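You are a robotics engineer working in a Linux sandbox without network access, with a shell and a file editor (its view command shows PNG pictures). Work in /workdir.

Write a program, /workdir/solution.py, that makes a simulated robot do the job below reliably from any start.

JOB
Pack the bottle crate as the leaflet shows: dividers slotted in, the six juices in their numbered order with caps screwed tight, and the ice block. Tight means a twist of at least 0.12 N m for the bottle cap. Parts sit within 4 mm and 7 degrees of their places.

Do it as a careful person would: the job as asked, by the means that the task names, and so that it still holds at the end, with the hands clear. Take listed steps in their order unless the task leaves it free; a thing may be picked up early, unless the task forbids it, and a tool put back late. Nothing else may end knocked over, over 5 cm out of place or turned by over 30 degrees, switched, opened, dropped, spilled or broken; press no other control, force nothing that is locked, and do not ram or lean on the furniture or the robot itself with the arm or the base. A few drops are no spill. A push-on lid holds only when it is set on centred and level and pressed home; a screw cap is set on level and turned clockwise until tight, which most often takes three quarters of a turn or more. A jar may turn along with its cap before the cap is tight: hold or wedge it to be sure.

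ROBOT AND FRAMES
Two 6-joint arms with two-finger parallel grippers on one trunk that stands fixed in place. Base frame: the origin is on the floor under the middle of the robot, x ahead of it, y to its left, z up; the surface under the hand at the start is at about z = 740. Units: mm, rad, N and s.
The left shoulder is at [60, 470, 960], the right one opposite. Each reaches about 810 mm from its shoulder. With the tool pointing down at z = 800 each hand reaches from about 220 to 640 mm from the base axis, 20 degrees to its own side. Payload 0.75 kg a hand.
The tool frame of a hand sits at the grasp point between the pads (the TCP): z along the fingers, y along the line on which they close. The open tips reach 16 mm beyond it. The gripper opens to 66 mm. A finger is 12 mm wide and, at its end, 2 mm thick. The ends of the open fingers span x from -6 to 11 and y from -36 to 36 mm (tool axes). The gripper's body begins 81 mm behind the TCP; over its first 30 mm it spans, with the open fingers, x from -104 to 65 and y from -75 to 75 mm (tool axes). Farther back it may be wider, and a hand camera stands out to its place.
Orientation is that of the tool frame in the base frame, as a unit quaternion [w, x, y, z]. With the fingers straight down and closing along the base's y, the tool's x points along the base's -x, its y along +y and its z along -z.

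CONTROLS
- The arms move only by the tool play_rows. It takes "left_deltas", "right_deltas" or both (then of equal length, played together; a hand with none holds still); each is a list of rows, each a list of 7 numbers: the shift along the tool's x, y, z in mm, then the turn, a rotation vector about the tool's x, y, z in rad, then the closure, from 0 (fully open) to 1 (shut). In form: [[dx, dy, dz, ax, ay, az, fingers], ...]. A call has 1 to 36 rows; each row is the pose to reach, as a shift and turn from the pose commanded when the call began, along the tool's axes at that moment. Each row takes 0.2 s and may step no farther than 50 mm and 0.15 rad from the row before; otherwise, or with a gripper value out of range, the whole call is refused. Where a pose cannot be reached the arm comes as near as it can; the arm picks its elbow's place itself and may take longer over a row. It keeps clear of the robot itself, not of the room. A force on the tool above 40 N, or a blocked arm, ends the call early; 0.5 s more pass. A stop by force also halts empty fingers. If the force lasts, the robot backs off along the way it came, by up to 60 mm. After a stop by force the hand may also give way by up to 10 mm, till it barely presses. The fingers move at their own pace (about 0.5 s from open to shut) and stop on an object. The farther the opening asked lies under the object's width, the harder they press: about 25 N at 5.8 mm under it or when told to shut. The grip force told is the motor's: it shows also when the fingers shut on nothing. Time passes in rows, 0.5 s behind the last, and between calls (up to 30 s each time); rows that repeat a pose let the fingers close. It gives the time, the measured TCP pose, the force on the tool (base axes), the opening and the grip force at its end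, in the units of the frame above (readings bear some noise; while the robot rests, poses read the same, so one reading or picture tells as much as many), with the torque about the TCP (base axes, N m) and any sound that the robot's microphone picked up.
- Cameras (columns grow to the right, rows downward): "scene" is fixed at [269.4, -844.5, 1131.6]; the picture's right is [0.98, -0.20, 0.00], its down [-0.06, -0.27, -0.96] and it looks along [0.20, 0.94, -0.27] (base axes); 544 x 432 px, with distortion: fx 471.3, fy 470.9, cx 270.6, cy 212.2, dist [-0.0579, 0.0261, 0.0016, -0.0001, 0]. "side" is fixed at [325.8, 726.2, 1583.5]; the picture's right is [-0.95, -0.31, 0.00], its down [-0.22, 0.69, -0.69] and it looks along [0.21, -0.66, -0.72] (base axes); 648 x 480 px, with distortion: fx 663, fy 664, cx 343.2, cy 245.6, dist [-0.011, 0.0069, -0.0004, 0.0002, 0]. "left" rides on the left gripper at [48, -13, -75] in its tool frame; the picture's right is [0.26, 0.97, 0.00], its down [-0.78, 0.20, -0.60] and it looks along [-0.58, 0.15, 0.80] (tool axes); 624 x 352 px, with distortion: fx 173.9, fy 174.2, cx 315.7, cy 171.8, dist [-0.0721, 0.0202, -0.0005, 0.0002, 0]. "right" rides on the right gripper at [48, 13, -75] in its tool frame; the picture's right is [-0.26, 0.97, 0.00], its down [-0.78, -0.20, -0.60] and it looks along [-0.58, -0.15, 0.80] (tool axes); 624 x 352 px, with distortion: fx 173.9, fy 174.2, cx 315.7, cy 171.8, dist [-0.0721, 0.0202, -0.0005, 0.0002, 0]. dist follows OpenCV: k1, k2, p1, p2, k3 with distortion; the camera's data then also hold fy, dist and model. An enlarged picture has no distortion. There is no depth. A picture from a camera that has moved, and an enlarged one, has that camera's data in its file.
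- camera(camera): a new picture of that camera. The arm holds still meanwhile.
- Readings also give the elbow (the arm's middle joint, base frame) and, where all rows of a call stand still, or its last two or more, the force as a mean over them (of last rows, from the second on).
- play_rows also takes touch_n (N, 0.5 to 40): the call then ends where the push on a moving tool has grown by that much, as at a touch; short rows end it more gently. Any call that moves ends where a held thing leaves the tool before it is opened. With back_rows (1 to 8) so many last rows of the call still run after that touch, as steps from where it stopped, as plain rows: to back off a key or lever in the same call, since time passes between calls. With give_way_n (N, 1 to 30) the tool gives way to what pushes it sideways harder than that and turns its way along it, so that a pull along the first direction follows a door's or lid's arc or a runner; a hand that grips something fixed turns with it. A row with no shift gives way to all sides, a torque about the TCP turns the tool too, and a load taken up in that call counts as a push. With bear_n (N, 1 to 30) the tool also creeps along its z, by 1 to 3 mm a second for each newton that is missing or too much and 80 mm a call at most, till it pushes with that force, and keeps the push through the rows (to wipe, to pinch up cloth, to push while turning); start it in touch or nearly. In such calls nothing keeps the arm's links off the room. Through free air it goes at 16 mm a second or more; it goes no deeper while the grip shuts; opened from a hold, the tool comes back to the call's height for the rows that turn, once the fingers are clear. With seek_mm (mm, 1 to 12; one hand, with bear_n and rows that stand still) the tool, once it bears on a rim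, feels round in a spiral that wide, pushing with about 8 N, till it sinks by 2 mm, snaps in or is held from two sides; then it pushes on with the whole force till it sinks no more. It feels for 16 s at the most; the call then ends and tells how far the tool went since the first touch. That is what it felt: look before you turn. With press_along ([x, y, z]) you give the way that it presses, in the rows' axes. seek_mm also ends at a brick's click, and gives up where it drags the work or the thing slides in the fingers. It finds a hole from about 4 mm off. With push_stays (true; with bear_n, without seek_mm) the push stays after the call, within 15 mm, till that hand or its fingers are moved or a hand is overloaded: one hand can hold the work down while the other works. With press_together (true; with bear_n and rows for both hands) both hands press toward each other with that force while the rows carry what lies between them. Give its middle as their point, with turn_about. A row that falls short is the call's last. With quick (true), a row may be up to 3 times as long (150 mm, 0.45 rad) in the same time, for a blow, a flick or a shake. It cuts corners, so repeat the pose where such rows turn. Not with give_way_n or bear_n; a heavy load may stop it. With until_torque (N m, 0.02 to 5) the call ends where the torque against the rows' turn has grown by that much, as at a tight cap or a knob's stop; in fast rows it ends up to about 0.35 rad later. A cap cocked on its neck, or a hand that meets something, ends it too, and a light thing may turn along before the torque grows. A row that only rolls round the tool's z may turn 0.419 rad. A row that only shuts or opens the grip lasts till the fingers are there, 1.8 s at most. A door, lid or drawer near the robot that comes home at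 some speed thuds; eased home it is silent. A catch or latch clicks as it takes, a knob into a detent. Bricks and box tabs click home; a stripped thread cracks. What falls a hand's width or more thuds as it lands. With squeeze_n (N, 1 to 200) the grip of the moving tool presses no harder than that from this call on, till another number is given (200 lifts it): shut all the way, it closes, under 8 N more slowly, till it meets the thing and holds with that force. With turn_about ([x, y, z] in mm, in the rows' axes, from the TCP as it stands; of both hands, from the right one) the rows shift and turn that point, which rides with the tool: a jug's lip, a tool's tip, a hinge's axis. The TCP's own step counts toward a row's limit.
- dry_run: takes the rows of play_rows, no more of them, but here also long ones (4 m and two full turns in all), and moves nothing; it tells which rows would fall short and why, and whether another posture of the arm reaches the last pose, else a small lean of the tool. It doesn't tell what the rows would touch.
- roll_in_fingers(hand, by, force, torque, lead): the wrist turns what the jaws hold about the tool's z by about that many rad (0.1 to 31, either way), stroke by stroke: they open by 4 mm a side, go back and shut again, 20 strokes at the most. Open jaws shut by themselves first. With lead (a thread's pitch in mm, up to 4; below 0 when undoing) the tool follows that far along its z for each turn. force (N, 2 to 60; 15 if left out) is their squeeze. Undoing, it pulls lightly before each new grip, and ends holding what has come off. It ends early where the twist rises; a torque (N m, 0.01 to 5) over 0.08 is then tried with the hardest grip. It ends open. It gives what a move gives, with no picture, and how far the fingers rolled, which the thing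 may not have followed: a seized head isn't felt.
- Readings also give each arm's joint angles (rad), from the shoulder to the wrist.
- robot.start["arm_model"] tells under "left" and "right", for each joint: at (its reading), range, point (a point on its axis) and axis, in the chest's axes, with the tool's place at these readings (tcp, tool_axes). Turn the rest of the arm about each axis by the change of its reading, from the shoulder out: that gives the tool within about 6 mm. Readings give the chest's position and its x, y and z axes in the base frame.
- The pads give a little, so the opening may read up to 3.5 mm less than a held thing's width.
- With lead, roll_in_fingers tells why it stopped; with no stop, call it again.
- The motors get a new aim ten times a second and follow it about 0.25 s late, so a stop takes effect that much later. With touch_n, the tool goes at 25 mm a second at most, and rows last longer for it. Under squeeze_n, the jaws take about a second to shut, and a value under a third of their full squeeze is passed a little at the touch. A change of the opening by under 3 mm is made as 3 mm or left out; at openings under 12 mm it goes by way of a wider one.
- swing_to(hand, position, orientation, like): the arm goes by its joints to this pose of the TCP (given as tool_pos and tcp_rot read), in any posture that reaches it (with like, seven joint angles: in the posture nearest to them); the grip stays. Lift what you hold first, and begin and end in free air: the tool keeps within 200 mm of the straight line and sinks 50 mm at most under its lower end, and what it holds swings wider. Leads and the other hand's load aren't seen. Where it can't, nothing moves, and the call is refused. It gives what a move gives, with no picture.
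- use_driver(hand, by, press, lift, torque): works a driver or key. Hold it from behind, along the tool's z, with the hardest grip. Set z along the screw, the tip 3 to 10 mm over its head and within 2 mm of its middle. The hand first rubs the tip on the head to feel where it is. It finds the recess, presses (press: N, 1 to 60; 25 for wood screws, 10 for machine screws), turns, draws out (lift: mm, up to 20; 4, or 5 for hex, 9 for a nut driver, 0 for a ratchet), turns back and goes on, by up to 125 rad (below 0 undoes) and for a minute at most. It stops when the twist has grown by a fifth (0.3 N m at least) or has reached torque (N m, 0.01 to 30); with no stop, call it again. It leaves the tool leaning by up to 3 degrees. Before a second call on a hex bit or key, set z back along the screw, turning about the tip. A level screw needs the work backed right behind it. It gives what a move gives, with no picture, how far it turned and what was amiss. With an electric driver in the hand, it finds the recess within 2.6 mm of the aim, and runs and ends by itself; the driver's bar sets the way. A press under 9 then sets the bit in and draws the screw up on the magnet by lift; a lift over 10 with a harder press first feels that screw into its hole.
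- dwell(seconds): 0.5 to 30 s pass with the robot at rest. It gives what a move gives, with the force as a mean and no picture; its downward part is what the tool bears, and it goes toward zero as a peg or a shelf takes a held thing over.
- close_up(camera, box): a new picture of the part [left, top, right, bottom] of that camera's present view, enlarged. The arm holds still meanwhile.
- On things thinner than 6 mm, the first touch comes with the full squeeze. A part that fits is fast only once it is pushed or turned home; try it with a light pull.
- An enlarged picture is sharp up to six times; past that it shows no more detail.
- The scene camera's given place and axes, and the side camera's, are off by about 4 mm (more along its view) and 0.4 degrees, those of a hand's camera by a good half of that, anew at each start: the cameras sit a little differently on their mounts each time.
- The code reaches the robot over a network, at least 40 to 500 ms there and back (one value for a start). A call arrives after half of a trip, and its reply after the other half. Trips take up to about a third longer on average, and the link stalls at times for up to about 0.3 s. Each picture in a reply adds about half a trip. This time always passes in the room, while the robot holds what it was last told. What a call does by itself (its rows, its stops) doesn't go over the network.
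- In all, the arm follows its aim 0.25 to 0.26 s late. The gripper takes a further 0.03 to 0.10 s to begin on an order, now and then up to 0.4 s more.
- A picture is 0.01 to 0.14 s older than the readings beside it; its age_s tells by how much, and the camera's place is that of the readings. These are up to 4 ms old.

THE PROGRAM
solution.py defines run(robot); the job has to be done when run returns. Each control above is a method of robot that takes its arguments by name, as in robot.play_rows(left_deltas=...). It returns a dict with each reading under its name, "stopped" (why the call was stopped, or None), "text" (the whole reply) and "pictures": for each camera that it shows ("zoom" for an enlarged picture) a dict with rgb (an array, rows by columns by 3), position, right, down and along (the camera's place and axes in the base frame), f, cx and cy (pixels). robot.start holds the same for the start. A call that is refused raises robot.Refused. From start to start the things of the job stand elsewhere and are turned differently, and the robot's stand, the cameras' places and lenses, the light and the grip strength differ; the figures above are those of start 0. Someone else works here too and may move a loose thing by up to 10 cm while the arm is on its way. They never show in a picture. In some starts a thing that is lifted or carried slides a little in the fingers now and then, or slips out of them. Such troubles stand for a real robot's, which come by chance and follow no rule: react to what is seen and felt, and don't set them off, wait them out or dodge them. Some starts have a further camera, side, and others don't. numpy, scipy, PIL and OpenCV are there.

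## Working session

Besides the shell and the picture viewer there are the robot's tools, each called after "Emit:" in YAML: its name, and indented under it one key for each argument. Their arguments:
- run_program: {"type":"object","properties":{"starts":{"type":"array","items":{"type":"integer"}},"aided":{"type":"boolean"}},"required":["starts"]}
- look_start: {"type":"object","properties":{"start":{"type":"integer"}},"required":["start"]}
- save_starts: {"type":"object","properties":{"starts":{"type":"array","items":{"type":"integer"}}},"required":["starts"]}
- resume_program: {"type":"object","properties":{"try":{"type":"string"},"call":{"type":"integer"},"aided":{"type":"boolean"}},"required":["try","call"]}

Start 0 reads:
t: 0.0
left_tool_pos: [312.9, 164.6, 1073.9]
left_tcp_rot: [-0.004, 0.001, 1.0, 0.006]
left_contact_force: [-0.1, -0.3, 1.9]
left_moment: [0.0, -0.02, 0.01]
left_width: 66.0
left_grip_force: 0.0
left_joint angles: [0.88, 0.14, 0.0, 1.347, 0.0, 1.67, 0.876]
left_elbow: [124.0, 392.2, 1249.1]
right_tool_pos: [389.2, -148.2, 969.3]
right_tcp_rot: [-0.004, -0.002, 1.0, -0.005]
right_contact_force: [0.3, 0.1, 0.1]
right_moment: [0.01, 0.01, 0.01]
right_width: 66.0
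right_grip_force: 0.0
right_joint angles: [0.775, 0.38, 0.0, 1.349, -0.002, 1.426, 0.77]
right_elbow: [179.1, -352.9, 1215.9]
chest position: [0.0, -0.0, 960.1]
chest axes: [[1.0, 0.0004, 0.0], [-0.0004, 1.0, 0.0], [0.0, 0.0, 1.0]]
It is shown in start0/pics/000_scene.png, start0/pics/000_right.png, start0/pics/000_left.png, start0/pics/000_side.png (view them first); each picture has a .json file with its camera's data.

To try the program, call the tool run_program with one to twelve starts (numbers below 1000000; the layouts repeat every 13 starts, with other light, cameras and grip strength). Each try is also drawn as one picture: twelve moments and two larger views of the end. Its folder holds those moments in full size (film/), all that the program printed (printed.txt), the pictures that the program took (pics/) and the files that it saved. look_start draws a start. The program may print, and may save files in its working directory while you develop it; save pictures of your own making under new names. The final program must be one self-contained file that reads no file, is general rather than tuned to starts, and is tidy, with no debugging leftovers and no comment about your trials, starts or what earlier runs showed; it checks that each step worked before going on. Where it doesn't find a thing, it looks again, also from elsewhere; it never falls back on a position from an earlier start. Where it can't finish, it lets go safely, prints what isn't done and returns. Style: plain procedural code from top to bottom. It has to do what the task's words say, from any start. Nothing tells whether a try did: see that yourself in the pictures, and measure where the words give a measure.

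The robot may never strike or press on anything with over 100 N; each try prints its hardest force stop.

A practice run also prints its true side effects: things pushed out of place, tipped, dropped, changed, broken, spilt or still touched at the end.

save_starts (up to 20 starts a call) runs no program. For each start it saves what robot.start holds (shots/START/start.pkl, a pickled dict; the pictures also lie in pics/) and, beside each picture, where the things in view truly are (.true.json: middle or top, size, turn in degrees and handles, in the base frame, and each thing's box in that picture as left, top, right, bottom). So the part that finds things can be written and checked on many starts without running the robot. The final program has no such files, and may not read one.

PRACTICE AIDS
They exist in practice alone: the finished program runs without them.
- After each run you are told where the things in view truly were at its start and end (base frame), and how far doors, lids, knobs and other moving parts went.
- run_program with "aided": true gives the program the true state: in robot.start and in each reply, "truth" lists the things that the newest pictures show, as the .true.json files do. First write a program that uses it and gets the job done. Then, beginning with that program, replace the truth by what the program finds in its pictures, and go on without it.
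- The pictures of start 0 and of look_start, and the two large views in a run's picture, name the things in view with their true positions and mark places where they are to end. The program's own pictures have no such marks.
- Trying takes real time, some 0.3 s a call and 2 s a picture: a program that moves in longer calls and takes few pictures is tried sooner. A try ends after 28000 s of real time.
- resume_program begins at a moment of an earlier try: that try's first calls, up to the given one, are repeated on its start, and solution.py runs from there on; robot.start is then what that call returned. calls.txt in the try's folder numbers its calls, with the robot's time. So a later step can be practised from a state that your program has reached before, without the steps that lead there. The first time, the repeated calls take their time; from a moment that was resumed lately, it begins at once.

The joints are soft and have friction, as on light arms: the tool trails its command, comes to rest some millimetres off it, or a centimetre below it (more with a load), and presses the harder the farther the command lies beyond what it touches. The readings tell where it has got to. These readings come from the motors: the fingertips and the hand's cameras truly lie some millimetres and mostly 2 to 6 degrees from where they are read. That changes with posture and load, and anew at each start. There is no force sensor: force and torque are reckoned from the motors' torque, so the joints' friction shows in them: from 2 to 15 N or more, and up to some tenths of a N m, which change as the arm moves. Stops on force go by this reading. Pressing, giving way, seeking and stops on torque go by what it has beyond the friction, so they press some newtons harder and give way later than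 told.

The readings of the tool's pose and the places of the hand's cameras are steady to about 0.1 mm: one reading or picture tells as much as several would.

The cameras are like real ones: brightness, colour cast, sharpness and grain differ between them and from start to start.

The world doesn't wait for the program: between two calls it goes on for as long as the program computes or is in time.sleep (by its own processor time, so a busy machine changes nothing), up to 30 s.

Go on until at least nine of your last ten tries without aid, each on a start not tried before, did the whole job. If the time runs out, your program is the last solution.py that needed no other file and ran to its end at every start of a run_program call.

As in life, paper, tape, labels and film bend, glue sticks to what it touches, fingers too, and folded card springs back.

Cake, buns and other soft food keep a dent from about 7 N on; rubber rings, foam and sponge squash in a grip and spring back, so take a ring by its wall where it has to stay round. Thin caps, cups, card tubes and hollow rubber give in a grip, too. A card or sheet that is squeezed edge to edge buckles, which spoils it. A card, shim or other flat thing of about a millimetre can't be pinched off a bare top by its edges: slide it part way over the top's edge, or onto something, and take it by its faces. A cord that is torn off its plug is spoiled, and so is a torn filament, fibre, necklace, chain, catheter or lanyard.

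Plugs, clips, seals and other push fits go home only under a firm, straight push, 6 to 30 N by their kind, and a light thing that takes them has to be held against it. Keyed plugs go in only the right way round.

```bash
cd /workdir; ls -laR . | head -60; nproc; free -g; python3 -c "import cv2, scipy, numpy; print(cv2.__version__, scipy.__version__, numpy.__version__)"; pip list 2>/dev/null
```

```text
.:
total 16
drwxr-xr-x  4 agent agent 4096 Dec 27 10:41 .
drwxr-xr-x 22 root  root  4096 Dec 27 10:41 ..
drwxr-xr-x  2 agent agent 4096 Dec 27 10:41 pics
drwxr-xr-x  3 agent agent 4096 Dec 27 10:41 start0

./pics:
total 8
drwxr-xr-x 2 agent agent 4096 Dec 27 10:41 .
drwxr-xr-x 4 agent agent 4096 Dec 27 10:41 ..

./start0:
total 12
drwxr-xr-x 3 agent agent 4096 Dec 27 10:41 .
drwxr-xr-x 4 agent agent 4096 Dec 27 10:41 ..
drwxr-xr-x 2 agent agent 4096 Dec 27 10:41 pics

./start0/pics:
total 1432
drwxr-xr-x 2 agent agent   4096 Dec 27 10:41 .
drwxr-xr-x 3 agent agent   4096 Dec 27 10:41 ..
-rw-r--r-- 1 agent agent    275 Jan  1  1970 000_left.json
-rw-r--r-- 1 agent agent 329705 Jan  1  1970 000_left.png
-rw-r--r-- 1 agent agent    277 Jan  1  1970 000_right.json
-rw-r--r-- 1 agent agent 290359 Jan  1  1970 000_right.png
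-rw-r--r-- 1 agent agent    273 Jan  1  1970 000_scene.json
-rw-r--r-- 1 agent agent 366677 Jan  1  1970 000_scene.png
-rw-r--r-- 1 agent agent    275 Jan  1  1970 000_side.json
-rw-r--r-- 1 agent agent 450332 Jan  1  1970 000_side.png
2
               total        used        free      shared  buff/cache   available
Mem:               3           0           3           0           0           3
Swap:              0           0           0
4.12.0 1.16.1 2.3.5
```

View /workdir/start0/pics/000_scene.png

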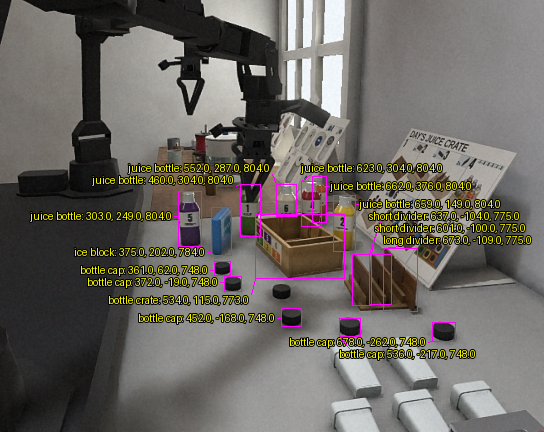

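View /workdir/start0/pics/000_side.png

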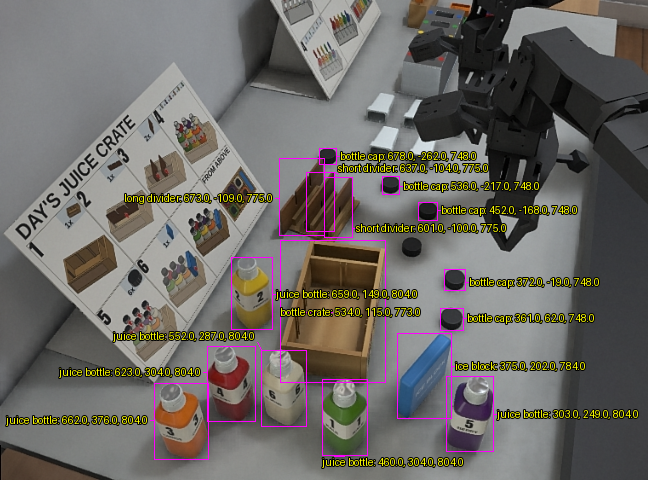

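View /workdir/start0/pics/000_left.png

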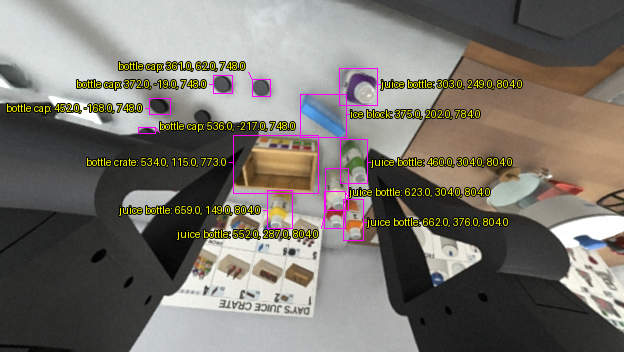

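View /workdir/start0/pics/000_right.png

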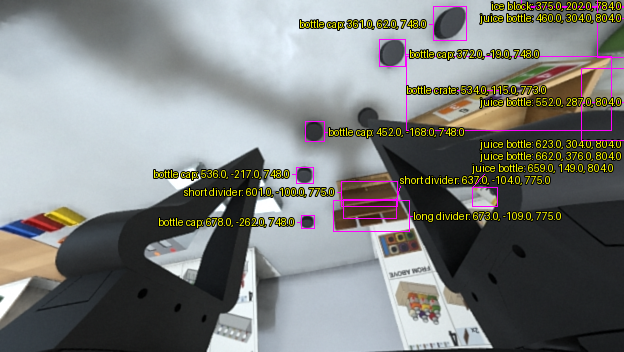

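Emit:
save_starts:
  starts: [0,1,2,3,4,5,6,7,8,9,10,11,12,13,14,15,16,17,18,19]

```text
shots/0: start.pkl, pics/000_scene.true.json, pics/000_right.true.json, pics/000_left.true.json, pics/000_side.true.json
shots/1: start.pkl, pics/000_scene.true.json, pics/000_right.true.json, pics/000_left.true.json, pics/000_side.true.json
shots/2: start.pkl, pics/000_scene.true.json, pics/000_right.true.json, pics/000_left.true.json, pics/000_side.true.json
shots/3: start.pkl, pics/000_scene.true.json, pics/000_right.true.json, pics/000_left.true.json, pics/000_side.true.json
shots/4: start.pkl, pics/000_scene.true.json, pics/000_right.true.json, pics/000_left.true.json, pics/000_side.true.json
shots/5: start.pkl, pics/000_scene.true.json, pics/000_right.true.json, pics/000_left.true.json, pics/000_side.true.json
shots/6: start.pkl, pics/000_scene.true.json, pics/000_right.true.json, pics/000_left.true.json, pics/000_side.true.json
shots/7: start.pkl, pics/000_scene.true.json, pics/000_right.true.json, pics/000_left.true.json, pics/000_side.true.json
shots/8: start.pkl, pics/000_scene.true.json, pics/000_right.true.json, pics/000_left.true.json, pics/000_side.true.json
shots/9: start.pkl, pics/000_scene.true.json, pics/000_right.true.json, pics/000_left.true.json, pics/000_side.true.json
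shots/10: start.pkl, pics/000_scene.true.json, pics/000_right.true.json, pics/000_left.true.json, pics/000_side.true.json
shots/11: start.pkl, pics/000_scene.true.json, pics/000_right.true.json, pics/000_left.true.json, pics/000_side.true.json
shots/12: start.pkl, pics/000_scene.true.json, pics/000_right.true.json, pics/000_left.true.json, pics/000_side.true.json
shots/13: start.pkl, pics/000_scene.true.json, pics/000_right.true.json, pics/000_left.true.json, pics/000_side.true.json
shots/14: start.pkl, pics/000_scene.true.json, pics/000_right.true.json, pics/000_left.true.json, pics/000_side.true.json
shots/15: start.pkl, pics/000_scene.true.json, pics/000_right.true.json, pics/000_left.true.json, pics/000_side.true.json
shots/16: start.pkl, pics/000_scene.true.json, pics/000_right.true.json, pics/000_left.true.json, pics/000_side.true.json
shots/17: start.pkl, pics/000_scene.true.json, pics/000_right.true.json, pics/000_left.true.json, pics/000_side.true.json
shots/18: start.pkl, pics/000_scene.true.json, pics/000_right.true.json, pics/000_left.true.json, pics/000_side.true.json
shots/19: start.pkl, pics/000_scene.true.json, pics/000_right.true.json, pics/000_left.true.json, pics/000_side.true.json
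```

```bash
cd /workdir; cat start0/pics/*.json; echo; ls shots shots/0 shots/0/pics; cat shots/0/pics/000_side.true.json | head -c 6000
```

```text
{"position": [266.4, 151.0, 1149.0], "right": [-0.2533, 0.9673, 0.0145], "down": [0.7815, 0.1957, 0.5924], "along": [0.5702, 0.1614, -0.8055], "f": 173.9, "cx": 315.7, "cy": 171.8, "fy": 174.2, "dist": [-0.0721, 0.0202, -0.0005, 0.0002, 0], "model": "radial", "age_s": 0.086}{"position": [342.4, -135.4, 1045.2], "right": [0.2524, 0.9675, -0.0118], "down": [0.781, -0.1965, 0.5928], "along": [0.5713, -0.1588, -0.8053], "f": 173.9, "cx": 315.7, "cy": 171.8, "fy": 174.2, "dist": [-0.0721, 0.0202, -0.0005, 0.0002, 0], "model": "radial", "age_s": 0.072}{"position": [269.4, -844.5, 1131.6], "right": [0.979, -0.2036, 0.0], "down": [-0.0554, -0.2663, -0.9623], "along": [0.196, 0.9421, -0.272], "f": 471.3, "cx": 270.6, "cy": 212.2, "fy": 470.9, "dist": [-0.0579, 0.0261, 0.0016, -0.0001, 0], "model": "radial", "age_s": 0.101}{"position": [325.8, 726.2, 1583.5], "right": [-0.9516, -0.3074, 0.0], "down": [-0.2215, 0.6857, -0.6934], "along": [0.2131, -0.6598, -0.7206], "f": 663.0, "cx": 343.2, "cy": 245.6, "fy": 664.0, "dist": [-0.011, 0.0069, -0.0004, 0.0002, 0], "model": "radial", "age_s": 0.095}
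shots:
0
1
10
11
12
13
14
15
16
17
18
19
2
3
4
5
6
7
8
9

shots/0:
pics
start.pkl

shots/0/pics:
000_left.json
000_left.png
000_left.true.json
000_right.json
000_right.png
000_right.true.json
000_scene.json
000_scene.png
000_scene.true.json
000_side.json
000_side.png
000_side.true.json
{"time_s": 0.0, "things": [{"name": "bottle crate", "centre": [534.0, 115.0, 773.0], "size": [212.0, 124.0, 66.0], "yaw": -81.0, "tilt": 0, "foot_top_z": [740.0, 806.0], "box": [280, 240, 385, 382]}, {"name": "long divider", "centre": [673.0, -109.0, 775.0], "size": [163.0, 4.0, 58.0], "yaw": -97.0, "tilt": 0, "foot_top_z": [746.0, 804.0], "box": [279, 158, 324, 235]}, {"name": "short divider", "centre": [601.0, -100.0, 775.0], "size": [107.0, 4.0, 58.0], "yaw": -97.0, "tilt": 0, "foot_top_z": [746.0, 804.0], "box": [324, 177, 352, 237]}, {"name": "short divider", "centre": [637.0, -104.0, 775.0], "size": [107.0, 4.0, 58.0], "yaw": -97.0, "tilt": 0, "foot_top_z": [746.0, 804.0], "box": [306, 172, 334, 231]}, {"name": "ice block", "centre": [375.0, 202.0, 784.0], "size": [100.0, 22.0, 88.0], "yaw": 69.0, "tilt": 0, "foot_top_z": [740.0, 828.0], "box": [397, 333, 451, 418]}, {"name": "juice bottle", "centre": [460.0, 304.0, 804.0], "size": [48.0, 48.0, 128.0], "yaw": -113.0, "tilt": 0, "foot_top_z": [740.0, 868.0], "box": [322, 379, 367, 455]}, {"name": "juice bottle", "centre": [659.0, 149.0, 804.0], "size": [48.0, 48.0, 128.0], "yaw": -120.0, "tilt": 0, "foot_top_z": [740.0, 868.0], "box": [231, 257, 272, 329]}, {"name": "juice bottle", "centre": [662.0, 376.0, 804.0], "size": [48.0, 48.0, 128.0], "yaw": 92.0, "tilt": 0, "foot_top_z": [740.0, 868.0], "box": [154, 383, 208, 459]}, {"name": "juice bottle", "centre": [623.0, 304.0, 804.0], "size": [48.0, 48.0, 128.0], "yaw": -6.0, "tilt": 0,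 "foot_top_z": [740.0, 868.0], "box": [207, 346, 255, 421]}, {"name": "juice bottle", "centre": [303.0, 249.0, 804.0], "size": [48.0, 48.0, 128.0], "yaw": -87.0, "tilt": 0, "foot_top_z": [740.0, 868.0], "box": [446, 376, 493, 451]}, {"name": "juice bottle", "centre": [552.0, 287.0, 804.0], "size": [48.0, 48.0, 128.0], "yaw": -13.0, "tilt": 0, "foot_top_z": [740.0, 868.0], "box": [261, 350, 306, 426]}, {"name": "bottle cap", "centre": [452.0, -168.0, 748.0], "size": [33.0, 33.0, 16.0], "yaw": -1.0, "tilt": 0, "foot_top_z": [740.0, 756.0], "box": [418, 202, 437, 220]}, {"name": "bottle cap", "centre": [372.0, -19.0, 748.0], "size": [33.0, 33.0, 16.0], "yaw": 37.0, "tilt": 0, "foot_top_z": [740.0, 756.0], "box": [444, 269, 465, 290]}, {"name": "bottle cap", "centre": [361.0, 62.0, 748.0], "size": [33.0, 33.0, 16.0], "yaw": 12.0, "tilt": 0, "foot_top_z": [740.0, 756.0], "box": [440, 308, 463, 330]}, {"name": "bottle cap", "centre": [678.0, -262.0, 748.0], "size": [33.0, 33.0, 16.0], "yaw": -79.0, "tilt": 0, "foot_top_z": [740.0, 756.0], "box": [319, 148, 336, 164]}, {"name": "bottle cap", "centre": [536.0, -217.0, 748.0], "size": [33.0, 33.0, 16.0], "yaw": 158.0, "tilt": 0, "foot_top_z": [740.0, 756.0], "box": [382, 176, 399, 194]}]}
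```

```bash
cd /workdir; cat > dump.py <<'E'
import pickle,json,glob,os
import numpy as np
s=pickle.load(open('shots/0/start.pkl','rb'))
for k,v in s.items():
    if k=='pictures':
        for c,p in v.items(): print(c,{a:(b.shape if a=='rgb' else b) for a,b in p.items()})
    else: print(k,v)
E
python3 dump.py; cat > truth.py <<'E'
import json,glob
def truth(n):
    T={}
    for f in sorted(glob.glob(f'/workdir/shots/{n}/pics/*.true.json')):
        for t in json.load(open(f))['things']:
            T[(t['name'],tuple(t['centre']))]=t
    return list(T.values())
if __name__=='__main__':
  for n in range(14):
    T=truth(n)
    print('---',n)
    by={}
    for t in T: by.setdefault(t['name'],[]).append(t)
    for k,v in by.items():
        print(' ',k,v[0]['size'],v[0]['foot_top_z'],' '.join('(%d,%d%s)'%(t['centre'][0],t['centre'][1],'' if 'cap' in k or 'juice' in k else ',%d'%t['yaw']) for t in v))
E
python3 truth.py
```

```text
stopped None
text t: 0.0
left_tool_pos: [312.9, 164.6, 1073.9]
left_tcp_rot: [-0.004, 0.001, 1.0, 0.006]
left_contact_force: [-0.1, -0.3, 1.9]
left_moment: [0.0, -0.02, 0.01]
left_width: 66.0
left_grip_force: 0.0
left_joint angles: [0.88, 0.14, 0.0, 1.347, 0.0, 1.67, 0.876]
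left_elbow: [124.0, 392.2, 1249.1]
right_tool_pos: [389.2, -148.2, 969.3]
right_tcp_rot: [-0.004, -0.002, 1.0, -0.005]
right_contact_force: [0.3, 0.1, 0.1]
right_moment: [0.01, 0.01, 0.01]
right_width: 66.0
right_grip_force: 0.0
right_joint angles: [0.775, 0.38, 0.0, 1.349, -0.002, 1.426, 0.77]
right_elbow: [179.1, -352.9, 1215.9]
chest position: [0.0, -0.0, 960.1]
chest axes: [[1.0, 0.0004, 0.0], [-0.0004, 1.0, 0.0], [0.0, 0.0, 1.0]]
t 0.0
left_tool_pos [312.9, 164.6, 1073.9]
left_tcp_rot [-0.004, 0.001, 1.0, 0.006]
left_contact_force [-0.1, -0.3, 1.9]
left_moment [0.0, -0.02, 0.01]
left_width 66.0
left_grip_force 0.0
left_joint angles [0.88, 0.14, 0.0, 1.347, 0.0, 1.67, 0.876]
left_elbow [124.0, 392.2, 1249.1]
right_tool_pos [389.2, -148.2, 969.3]
right_tcp_rot [-0.004, -0.002, 1.0, -0.005]
right_contact_force [0.3, 0.1, 0.1]
right_moment [0.01, 0.01, 0.01]
right_width 66.0
right_grip_force 0.0
right_joint angles [0.775, 0.38, 0.0, 1.349, -0.002, 1.426, 0.77]
right_elbow [179.1, -352.9, 1215.9]
chest position [0.0, -0.0, 960.1]
chest axes [[1.0, 0.0004, 0.0], [-0.0004, 1.0, 0.0], [0.0, 0.0, 1.0]]
scene {'position': array([ 269.4, -844.5, 1131.6]), 'right': array([ 0.979 , -0.2036,  0.    ]), 'down': array([-0.0554, -0.2663, -0.9623]), 'along': array([ 0.196 ,  0.9421, -0.272 ]), 'f': 471.3, 'cx': 270.6, 'cy': 212.2, 'fy': 470.9, 'dist': array([-0.0579,  0.0261,  0.0016, -0.0001,  0.    ]), 'model': 'radial', 'age_s': 0.101, 'rgb': (432, 544, 3)}
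right {'position': array([ 342.4, -135.4, 1045.2]), 'right': array([ 0.2524,  0.9675, -0.0118]), 'down': array([ 0.781 , -0.1965,  0.5928]), 'along': array([ 0.5713, -0.1588, -0.8053]), 'f': 173.9, 'cx': 315.7, 'cy': 171.8, 'fy': 174.2, 'dist': array([-0.0721,  0.0202, -0.0005,  0.0002,  0.    ]), 'model': 'radial', 'age_s': 0.072, 'rgb': (352, 624, 3)}
left {'position': array([ 266.4,  151. , 1149. ]), 'right': array([-0.2533,  0.9673,  0.0145]), 'down': array([0.7815, 0.1957, 0.5924]), 'along': array([ 0.5702,  0.1614, -0.8055]), 'f': 173.9, 'cx': 315.7, 'cy': 171.8, 'fy': 174.2, 'dist': array([-0.0721,  0.0202, -0.0005,  0.0002,  0.    ]), 'model': 'radial', 'age_s': 0.086, 'rgb': (352, 624, 3)}
side {'position': array([ 325.8,  726.2, 1583.5]), 'right': array([-0.9516, -0.3074,  0.    ]), 'down': array([-0.2215,  0.6857, -0.6934]), 'along': array([ 0.2131, -0.6598, -0.7206]), 'f': 663.0, 'cx': 343.2, 'cy': 245.6, 'fy': 664.0, 'dist': array([-0.011 ,  0.0069, -0.0004,  0.0002,  0.    ]), 'model': 'radial', 'age_s': 0.095, 'rgb': (480, 648, 3)}
arm_model {'left': {'at': [0.87947, 0.1398, 0.0, 1.34792, -0.00052, 1.66993, 0.87598], 'range': [[-3.05433, 3.05433], [-1.81514, 1.22173], [0.0, 0.0], [0.03491, 3.10669], [-3.05433, 3.05433], [-1.8326, 2.19911], [-3.05433, 3.05433]], 'point': [[60.0, 470.0, -48.0], [60.0, 470.0, 0.0], [60.0, 470.0, 0.0], [124.2, 392.4, 288.8], [251.3, 238.8, 305.4], [314.9, 162.1, 313.7], [313.8, 163.4, 209.0]], 'axis': [[0.0, 0.0, -1.0], [0.7704, 0.6376, 0.0], [0.0, 0.0, 0.0], [0.7704, 0.6376, 0.0], [-0.6354, 0.7677, -0.083], [0.7703, 0.6376, 0.0005], [0.0098, -0.0127, 0.9999]], 'slides': [False, False, False, False, False, False, False], 'tcp': [313.0, 164.6, 114.0], 'tool_axes': [[-1.0, 0.0026, 0.0091], [0.0027, 0.9999, 0.0126], [-0.009, 0.0127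, -0.9999]]}, 'right': {'at': [0.7744, 0.38013, 0.0, 1.34914, -0.00157, 1.42593, 0.77004], 'range': [[-3.05433, 3.05433], [-1.81514, 1.22173], [0.0, 0.0], [0.03491, 3.10669], [-3.05433, 3.05433], [-1.8326, 2.19911], [-3.05433, 3.05433]], 'point': [[60.0, -470.0, -48.1], [60.0, -470.0, 0.0], [60.0, -470.0, 0.0], [179.1, -353.5, 256.5], [320.3, -215.4, 224.9], [390.8, -146.3, 209.1], [389.9, -147.4, 104.4]], 'axis': [[0.0, 0.0, 1.0], [-0.6994, 0.7148, 0.0], [0.0, 0.0, 0.0], [-0.6994, 0.7148, 0.0], [0.7058, 0.6906, -0.1578], [-0.6995, 0.7146, -0.0015], [-0.0087, -0.0107, -0.9999]], 'slides': [False, False, False, False, False, False, False], 'tcp': [389.2, -148.4, 9.4], 'tool_axes': [[-1.0, -0.0039, 0.008], [-0.004, 0.9999, -0.0106], [-0.0079, -0.0106, -0.9999]]}}
--- 0
  bottle crate [212.0, 124.0, 66.0] [740.0, 806.0] (534,115,-81)
  long divider [163.0, 4.0, 58.0] [746.0, 804.0] (673,-109,-97)
  short divider [107.0, 4.0, 58.0] [746.0, 804.0] (601,-100,-97) (637,-104,-97)
  ice block [100.0, 22.0, 88.0] [740.0, 828.0] (375,202,69)
  juice bottle [48.0, 48.0, 128.0] [740.0, 868.0] (460,304) (659,149) (662,376) (623,304) (303,249) (552,287)
  bottle cap [33.0, 33.0, 16.0] [740.0, 756.0] (452,-168) (372,-19) (361,62) (678,-262) (536,-217)
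--- 1
  bottle crate [212.0, 124.0, 66.0] [740.0, 806.0] (387,-65,174)
  long divider [163.0, 4.0, 58.0] [746.0, 804.0] (654,-289,-98)
  short divider [107.0, 4.0, 58.0] [746.0, 804.0] (583,-279,-98) (618,-284,-98)
  ice block [100.0, 22.0, 88.0] [740.0, 828.0] (581,-64,-1)
  juice bottle [48.0, 48.0, 128.0] [740.0, 868.0] (609,224) (645,-149) (418,129) (639,42) (592,143) (331,217)
  bottle cap [33.0, 33.0, 16.0] [740.0, 756.0] (522,-211) (458,-228) (516,-295) (539,22) (277,-227)
--- 2
  bottle crate [212.0, 124.0, 66.0] [740.0, 806.0] (536,-14,-95)
  long divider [163.0, 4.0, 58.0] [746.0, 804.0] (697,-311,-85)
  short divider [107.0, 4.0, 58.0] [746.0, 804.0] (626,-318,-85) (662,-314,-85)
  ice block [100.0, 22.0, 88.0] [740.0, 828.0] (643,-13,93)
  juice bottle [48.0, 48.0, 128.0] [740.0, 868.0] (398,60) (452,237) (272,223) (670,170) (550,174) (667,91)
  bottle cap [33.0, 33.0, 16.0] [740.0, 756.0] (507,-185) (339,-266) (423,-181) (315,-148) (362,-77)
--- 3
  bottle crate [212.0, 124.0, 66.0] [740.0, 806.0] (539,-22,-89)
  long divider [163.0, 4.0, 58.0] [746.0, 804.0] (663,-258,-99)
  short divider [107.0, 4.0, 58.0] [746.0, 804.0] (592,-247,-99) (628,-253,-99)
  ice block [100.0, 22.0, 88.0] [740.0, 828.0] (644,-52,-93)
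  juice bottle [48.0, 48.0, 128.0] [740.0, 868.0] (680,184) (376,173) (583,214) (472,156) (400,64) (385,281)
  bottle cap [33.0, 33.0, 16.0] [740.0, 756.0] (273,-57) (410,-287) (370,-225) (320,21) (431,-54)
--- 4
  bottle crate [212.0, 124.0, 66.0] [740.0, 806.0] (571,6,-173)
  long divider [163.0, 4.0, 58.0] [746.0, 804.0] (679,-211,-78)
  short divider [107.0, 4.0, 58.0] [746.0, 804.0] (609,-227,-78) (644,-219,-78)
  ice block [100.0, 22.0, 88.0] [740.0, 828.0] (506,-176,104)
  juice bottle [48.0, 48.0, 128.0] [740.0, 868.0] (588,250) (319,339) (314,214) (608,326) (689,284) (466,273)
  bottle cap [33.0, 33.0, 16.0] [740.0, 756.0] (678,142) (341,-198) (387,-73) (410,169) (499,157)
--- 5
  bottle crate [212.0, 124.0, 66.0] [740.0, 806.0] (522,42,-92)
  long divider [163.0, 4.0, 58.0] [746.0, 804.0] (661,-187,-89)
  short divider [107.0, 4.0, 58.0] [746.0, 804.0] (589,-188,-89) (625,-187,-89)
  ice block [100.0, 22.0, 88.0] [740.0, 828.0] (672,-39,173)
  juice bottle [48.0, 48.0, 128.0] [740.0, 868.0] (720,348) (569,281) (367,150) (475,275) (401,50) (375,235)
  bottle cap [33.0, 33.0, 16.0] [740.0, 756.0] (515,-135) (528,-197) (330,19) (249,-192) (464,-258)
--- 6
  bottle crate [212.0, 124.0, 66.0] [740.0, 806.0] (514,-11,-97)
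  long divider [163.0, 4.0, 58.0] [746.0, 804.0] (617,-205,-84)
  short divider [107.0, 4.0, 58.0] [746.0, 804.0] (545,-212,-84) (581,-209,-84)
  ice block [100.0, 22.0, 88.0] [740.0, 828.0] (690,-344,-163)
  juice bottle [48.0, 48.0, 128.0] [740.0, 868.0] (550,184) (335,71) (335,151) (447,189) (614,271) (633,181)
  bottle cap [33.0, 33.0, 16.0] [740.0, 756.0] (408,-103) (352,-30) (325,-213) (640,74) (461,-304)
--- 7
  bottle crate [212.0, 124.0, 66.0] [740.0, 806.0] (530,160,-90)
  long divider [163.0, 4.0, 58.0] [746.0, 804.0] (649,-65,-64)
  short divider [107.0, 4.0, 58.0] [746.0, 804.0] (584,-97,-64) (617,-81,-64)
  ice block [100.0, 22.0, 88.0] [740.0, 828.0] (675,262,79)
  juice bottle [48.0, 48.0, 128.0] [740.0, 868.0] (536,340) (532,437) (349,129) (330,439) (639,106) (353,261)
  bottle cap [33.0, 33.0, 16.0] [740.0, 756.0] (466,14) (370,-206) (655,-231) (421,171) (372,62)
--- 8
  bottle crate [212.0, 124.0, 66.0] [740.0, 806.0] (517,-5,-95)
  long divider [163.0, 4.0, 58.0] [746.0, 804.0] (602,-311,-73)
  short divider [107.0, 4.0, 58.0] [746.0, 804.0] (533,-333,-73) (568,-322,-73)
  ice block [100.0, 22.0, 88.0] [740.0, 828.0] (510,-173,-16)
  juice bottle [48.0, 48.0, 128.0] [740.0, 868.0] (478,196) (341,181) (347,81) (607,187) (391,261) (682,242)
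  bottle cap [33.0, 33.0, 16.0] [740.0, 756.0] (278,-189) (432,-279) (439,-357) (626,39) (636,-114)
--- 9
  bottle crate [212.0, 124.0, 66.0] [740.0, 806.0] (516,124,-84)
  long divider [163.0, 4.0, 58.0] [746.0, 804.0] (662,-64,-85)
  short divider [107.0, 4.0, 58.0] [746.0, 804.0] (590,-71,-85) (626,-68,-85)
  ice block [100.0, 22.0, 88.0] [740.0, 828.0] (655,164,-77)
  juice bottle [48.0, 48.0, 128.0] [740.0, 868.0] (539,344) (635,352) (716,426) (608,439) (441,314) (271,260)
  bottle cap [33.0, 33.0, 16.0] [740.0, 756.0] (342,178) (237,-40) (319,60) (514,-162) (386,90)
--- 10
  bottle crate [212.0, 124.0, 66.0] [740.0, 806.0] (573,170,178)
  long divider [163.0, 4.0, 58.0] [746.0, 804.0] (594,-175,-105)
  short divider [107.0, 4.0, 58.0] [746.0, 804.0] (524,-157,-105) (559,-166,-105)
  ice block [100.0, 22.0, 88.0] [740.0, 828.0] (775,401,27)
  juice bottle [48.0, 48.0, 128.0] [740.0, 868.0] (391,215) (413,89) (468,8) (357,342) (540,349) (673,306)
  bottle cap [33.0, 33.0, 16.0] [740.0, 756.0] (295,125) (623,-55) (378,-62) (358,152) (386,29)
--- 11
  bottle crate [212.0, 124.0, 66.0] [740.0, 806.0] (492,-92,91)
  long divider [163.0, 4.0, 58.0] [746.0, 804.0] (645,-322,-98)
  short divider [107.0, 4.0, 58.0] [746.0, 804.0] (574,-312,-98) (610,-317,-98)
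  ice block [100.0, 22.0, 88.0] [740.0, 828.0] (631,-48,-159)
  juice bottle [48.0, 48.0, 128.0] [740.0, 868.0] (618,152) (375,93) (653,34) (681,238) (458,97) (515,253)
  bottle cap [33.0, 33.0, 16.0] [740.0, 756.0] (343,-288) (649,-113) (491,-248) (388,-398) (499,-336)
--- 12
  bottle crate [212.0, 124.0, 66.0] [740.0, 806.0] (447,55,17)
  long divider [163.0, 4.0, 58.0] [746.0, 804.0] (612,-299,-77)
  short divider [107.0, 4.0, 58.0] [746.0, 804.0] (542,-315,-77) (577,-307,-77)
  ice block [100.0, 22.0, 88.0] [740.0, 828.0] (663,-64,8)
  juice bottle [48.0, 48.0, 128.0] [740.0, 868.0] (532,300) (622,112) (328,243) (672,204) (589,215) (462,204)
  bottle cap [33.0, 33.0, 16.0] [740.0, 756.0] (599,-152) (659,-133) (473,-73) (487,-185) (364,-304)
--- 13
  bottle crate [212.0, 124.0, 66.0] [740.0, 806.0] (534,115,-81)
  long divider [163.0, 4.0, 58.0] [746.0, 804.0] (673,-109,-97)
  short divider [107.0, 4.0, 58.0] [746.0, 804.0] (601,-100,-97) (637,-104,-97)
  ice block [100.0, 22.0, 88.0] [740.0, 828.0] (375,202,69)
  juice bottle [48.0, 48.0, 128.0] [740.0, 868.0] (460,304) (659,149) (662,376) (623,304) (303,249) (552,287)
  bottle cap [33.0, 33.0, 16.0] [740.0, 756.0] (452,-168) (372,-19) (361,62) (678,-262) (536,-217)
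```

```bash
cd /workdir; cat > mont.py <<'E'
import sys
from PIL import Image, ImageDraw
def mont(files,out,cols,scale=1.0,labels=None):
    ims=[Image.open(f).convert('RGB') if isinstance(f,str) else (Image.fromarray(f) if not isinstance(f,Image.Image) else f) for f in files]
    ims=[i.resize((int(i.width*scale),int(i.height*scale)),Image.LANCZOS) if scale!=1 else i for i in ims]
    w=max(i.width for i in ims);h=max(i.height for i in ims)
    rows=(len(ims)+cols-1)//cols
    M=Image.new('RGB',(w*cols,h*rows))
    for k,i in enumerate(ims):
        M.paste(i,((k%cols)*w,(k//cols)*h))
        l=labels[k] if labels else (files[k][-28:] if isinstance(files[k],str) else str(k))
        ImageDraw.Draw(M).text(((k%cols)*w+3,(k//cols)*h+3),l,fill=(255,255,0))
    M.save(out)
if __name__=='__main__':
    mont(sys.argv[4:],sys.argv[1],int(sys.argv[2]),float(sys.argv[3]))
E
python3 mont.py m.png 3 1 shots/{1,2,3,4,5,6}/pics/000_side.png
cat > solution.py <<'E'
def run(robot):
    robot.close_up(camera="side", box=[0,60,260,380])
    robot.close_up(camera="side", box=[130,90,260,230])
    robot.close_up(camera="side", box=[150,150,280,290])
    robot.close_up(camera="side", box=[30,190,170,330])
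    robot.close_up(camera="side", box=[90,230,230,370])
    robot.close_up(camera="side", box=[260,230,410,390])
    robot.close_up(camera="side", box=[260,140,380,250])
    robot.close_up(camera="scene", box=[230,190,370,290])
    robot.close_up(camera="scene", box=[330,230,440,320])
    r=robot.close_up(camera="left", box=[220,120,330,200])
    print(r['text'])
    print(r['pictures'])
E
```

```text
(no output)
```

View /workdir/m.png

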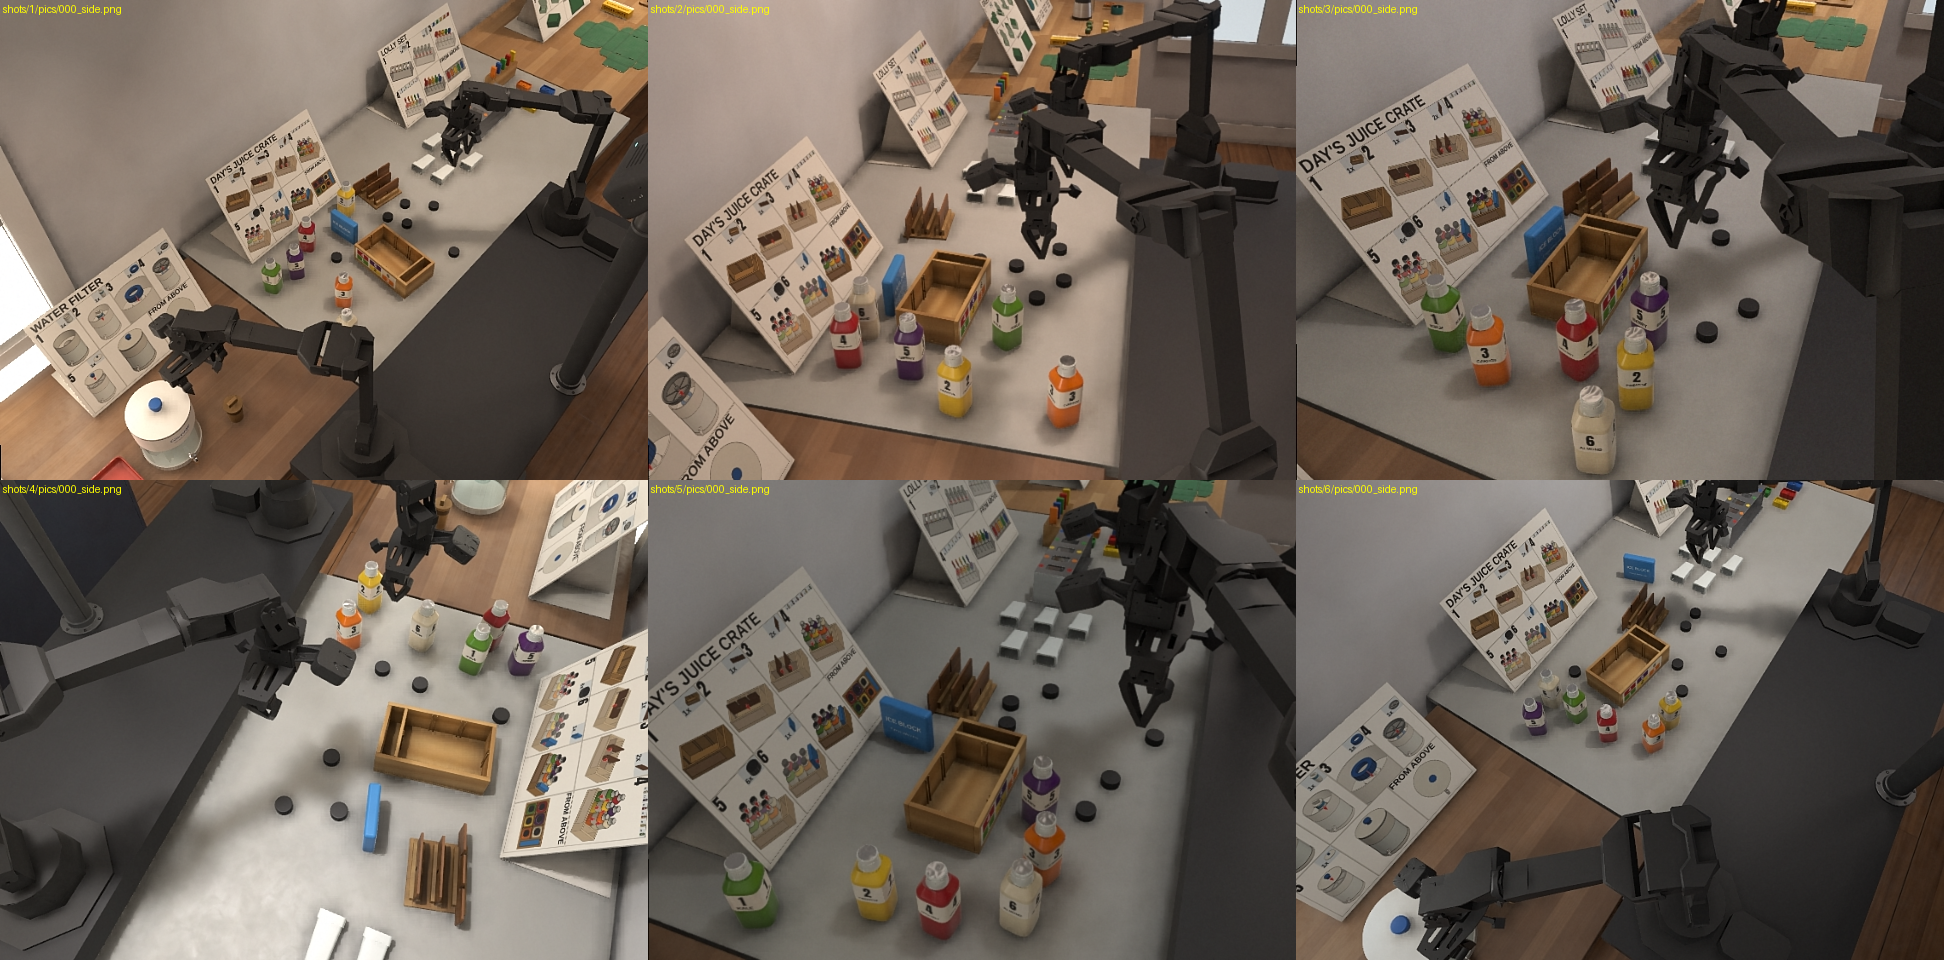

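Emit:
run_program:
  starts: [0]

```text
start 0: the program ran to its end; ended at 3 s after 10 calls; force stops 0; side effects: none; picture: runs/002_start0/film.png
truly, at the start (base frame, mm): bottle crate middle [534.0, 115.0, 773.0], turned -81.0 degrees; long divider middle [673.0, -109.0, 775.0], turned -97.0 degrees; short divider middle [601.0, -100.0, 775.0], turned -97.0 degrees; short divider middle [637.0, -104.0, 775.0], turned -97.0 degrees; ice block middle [375.0, 202.0, 784.0], turned 69.0 degrees; juice bottle middle [460.0, 304.0, 804.0], turned -113.0 degrees; juice bottle middle [659.0, 149.0, 804.0], turned -120.0 degrees; juice bottle middle [662.0, 376.0, 804.0], turned 92.0 degrees; juice bottle middle [623.0, 304.0, 804.0], turned -6.0 degrees; juice bottle middle [303.0, 249.0, 804.0], turned -87.0 degrees; juice bottle middle [552.0, 287.0, 804.0], turned -13.0 degrees; bottle cap middle [452.0, -168.0, 748.0], turned -1.0 degrees; bottle cap middle [372.0, -19.0, 748.0], turned 37.0 degrees; bottle cap middle [361.0, 62.0, 748.0], turned 12.0 degrees; bottle cap middle [678.0, -262.0, 748.0], turned -79.0 degrees; bottle cap middle [536.0, -217.0, 748.0], turned 158.0 degrees
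truly, at the end (base frame, mm): bottle crate middle [534.0, 115.0, 773.0], turned -81.0 degrees; long divider middle [673.0, -109.0, 775.0], turned -97.0 degrees; short divider middle [601.0, -100.0, 775.0], turned -97.0 degrees; short divider middle [637.0, -104.0, 775.0], turned -97.0 degrees; ice block middle [375.0, 202.0, 784.0], turned 69.0 degrees; juice bottle middle [460.0, 304.0, 804.0], turned -113.0 degrees; juice bottle middle [659.0, 149.0, 804.0], turned -120.0 degrees; juice bottle middle [662.0, 376.0, 804.0], turned 92.0 degrees; juice bottle middle [623.0, 304.0, 804.0], turned -6.0 degrees; juice bottle middle [303.0, 249.0, 804.0], turned -87.0 degrees; juice bottle middle [552.0, 287.0, 804.0], turned -13.0 degrees; bottle cap middle [452.0, -168.0, 748.0], turned -1.0 degrees; bottle cap middle [372.0, -19.0, 748.0], turned 37.0 degrees; bottle cap middle [361.0, 62.0, 748.0], turned 12.0 degrees; bottle cap middle [678.0, -262.0, 748.0], turned -79.0 degrees; bottle cap middle [536.0, -217.0, 748.0], turned 158.0 degrees
4.28 times; it has an f, cx and cy of its own
{'zoom': {'position': array([ 266.6,  151.1, 1148.8]), 'right': array([-0.2531,  0.9673,  0.0157]), 'down': array([0.7804, 0.1945, 0.5942]), 'along': array([ 0.5717,  0.1626, -0.8041]), 'f': 743.6, 'cx': 491.3, 'cy': 226.7, 'age_s': 0.084, 'rgb': array([[[ 32,  33,  34],
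        [ 34,  32,  34],
        [ 33,  33,  32],
        ...,
        [116, 117, 114],
        [119, 120, 116],
        [119, 121, 113]],

       [[ 32,  32,  31],
        [ 33,  33,  33],
        [ 34,  34,  35],
        ...,
        [116, 117, 112],
        [119, 121, 115],
        [118, 122, 114]],

       [[ 34,  33,  31],
        [ 34,  33,  34],
        [ 37,  35,  38],
        ...,
        [118, 119, 113],
        [121, 120, 116],
        [119, 120, 114]],

       ...,

       [[ 13,  13,  12],
        [ 11,  13,  12],
        [ 15,  14,  13],
        ...,
        [ 64,  40,  27],
        [ 61,  35,  24],
        [ 64,  37,  26]],

       [[ 14,  14,  14],
        [ 12,  14,  13],
        [ 16,  16,  16],
        ...,
        [ 64,  38,  24],
        [ 62,  35,  22],
        [ 64,  36,  24]],

       [[ 17,  16,  18],
        [ 12,  14,  13],
        [ 14,  15,  16],
        ...,
        [ 64,  36,  23],
        [ 60,  32,  19],
        [ 60,  29,  16]]], shape=(350, 624, 3), dtype=uint8)}}
```

```bash
cd /workdir; ls -R runs | head -60; cat runs/002_start0/calls.txt; python3 mont.py m.png 3 1 runs/002_start0/pics/00[1-9]*zoom*.png
```

```text
runs:
002_start0

runs/002_start0:
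calls.txt
film
film.png
pics
printed.txt
solution.py

runs/002_start0/film:
00_0s.png
01_0s.png
02_0s.png
03_0s.png
04_0s.png
05_0s.png
06_3s.png
07_3s.png
08_3s.png
09_3s.png
10_3s.png
11_3s.png

runs/002_start0/pics:
000_left.json
000_left.png
000_right.json
000_right.png
000_scene.json
000_scene.png
000_side.json
000_side.png
001_zoom.json
001_zoom.png
002_zoom.json
002_zoom.png
003_zoom.json
003_zoom.png
004_zoom.json
004_zoom.png
005_zoom.json
005_zoom.png
006_zoom.json
006_zoom.png
007_zoom.json
007_zoom.png
008_zoom.json
008_zoom.png
009_zoom.json
009_zoom.png
010_zoom.json
010_zoom.png
1 0.1 s close_up
2 0.4 s close_up
3 0.7 s close_up
4 1.0 s close_up
5 1.3 s close_up
6 1.6 s close_up
7 1.9 s close_up
8 2.1 s close_up
9 2.4 s close_up
10 2.7 s close_up
```

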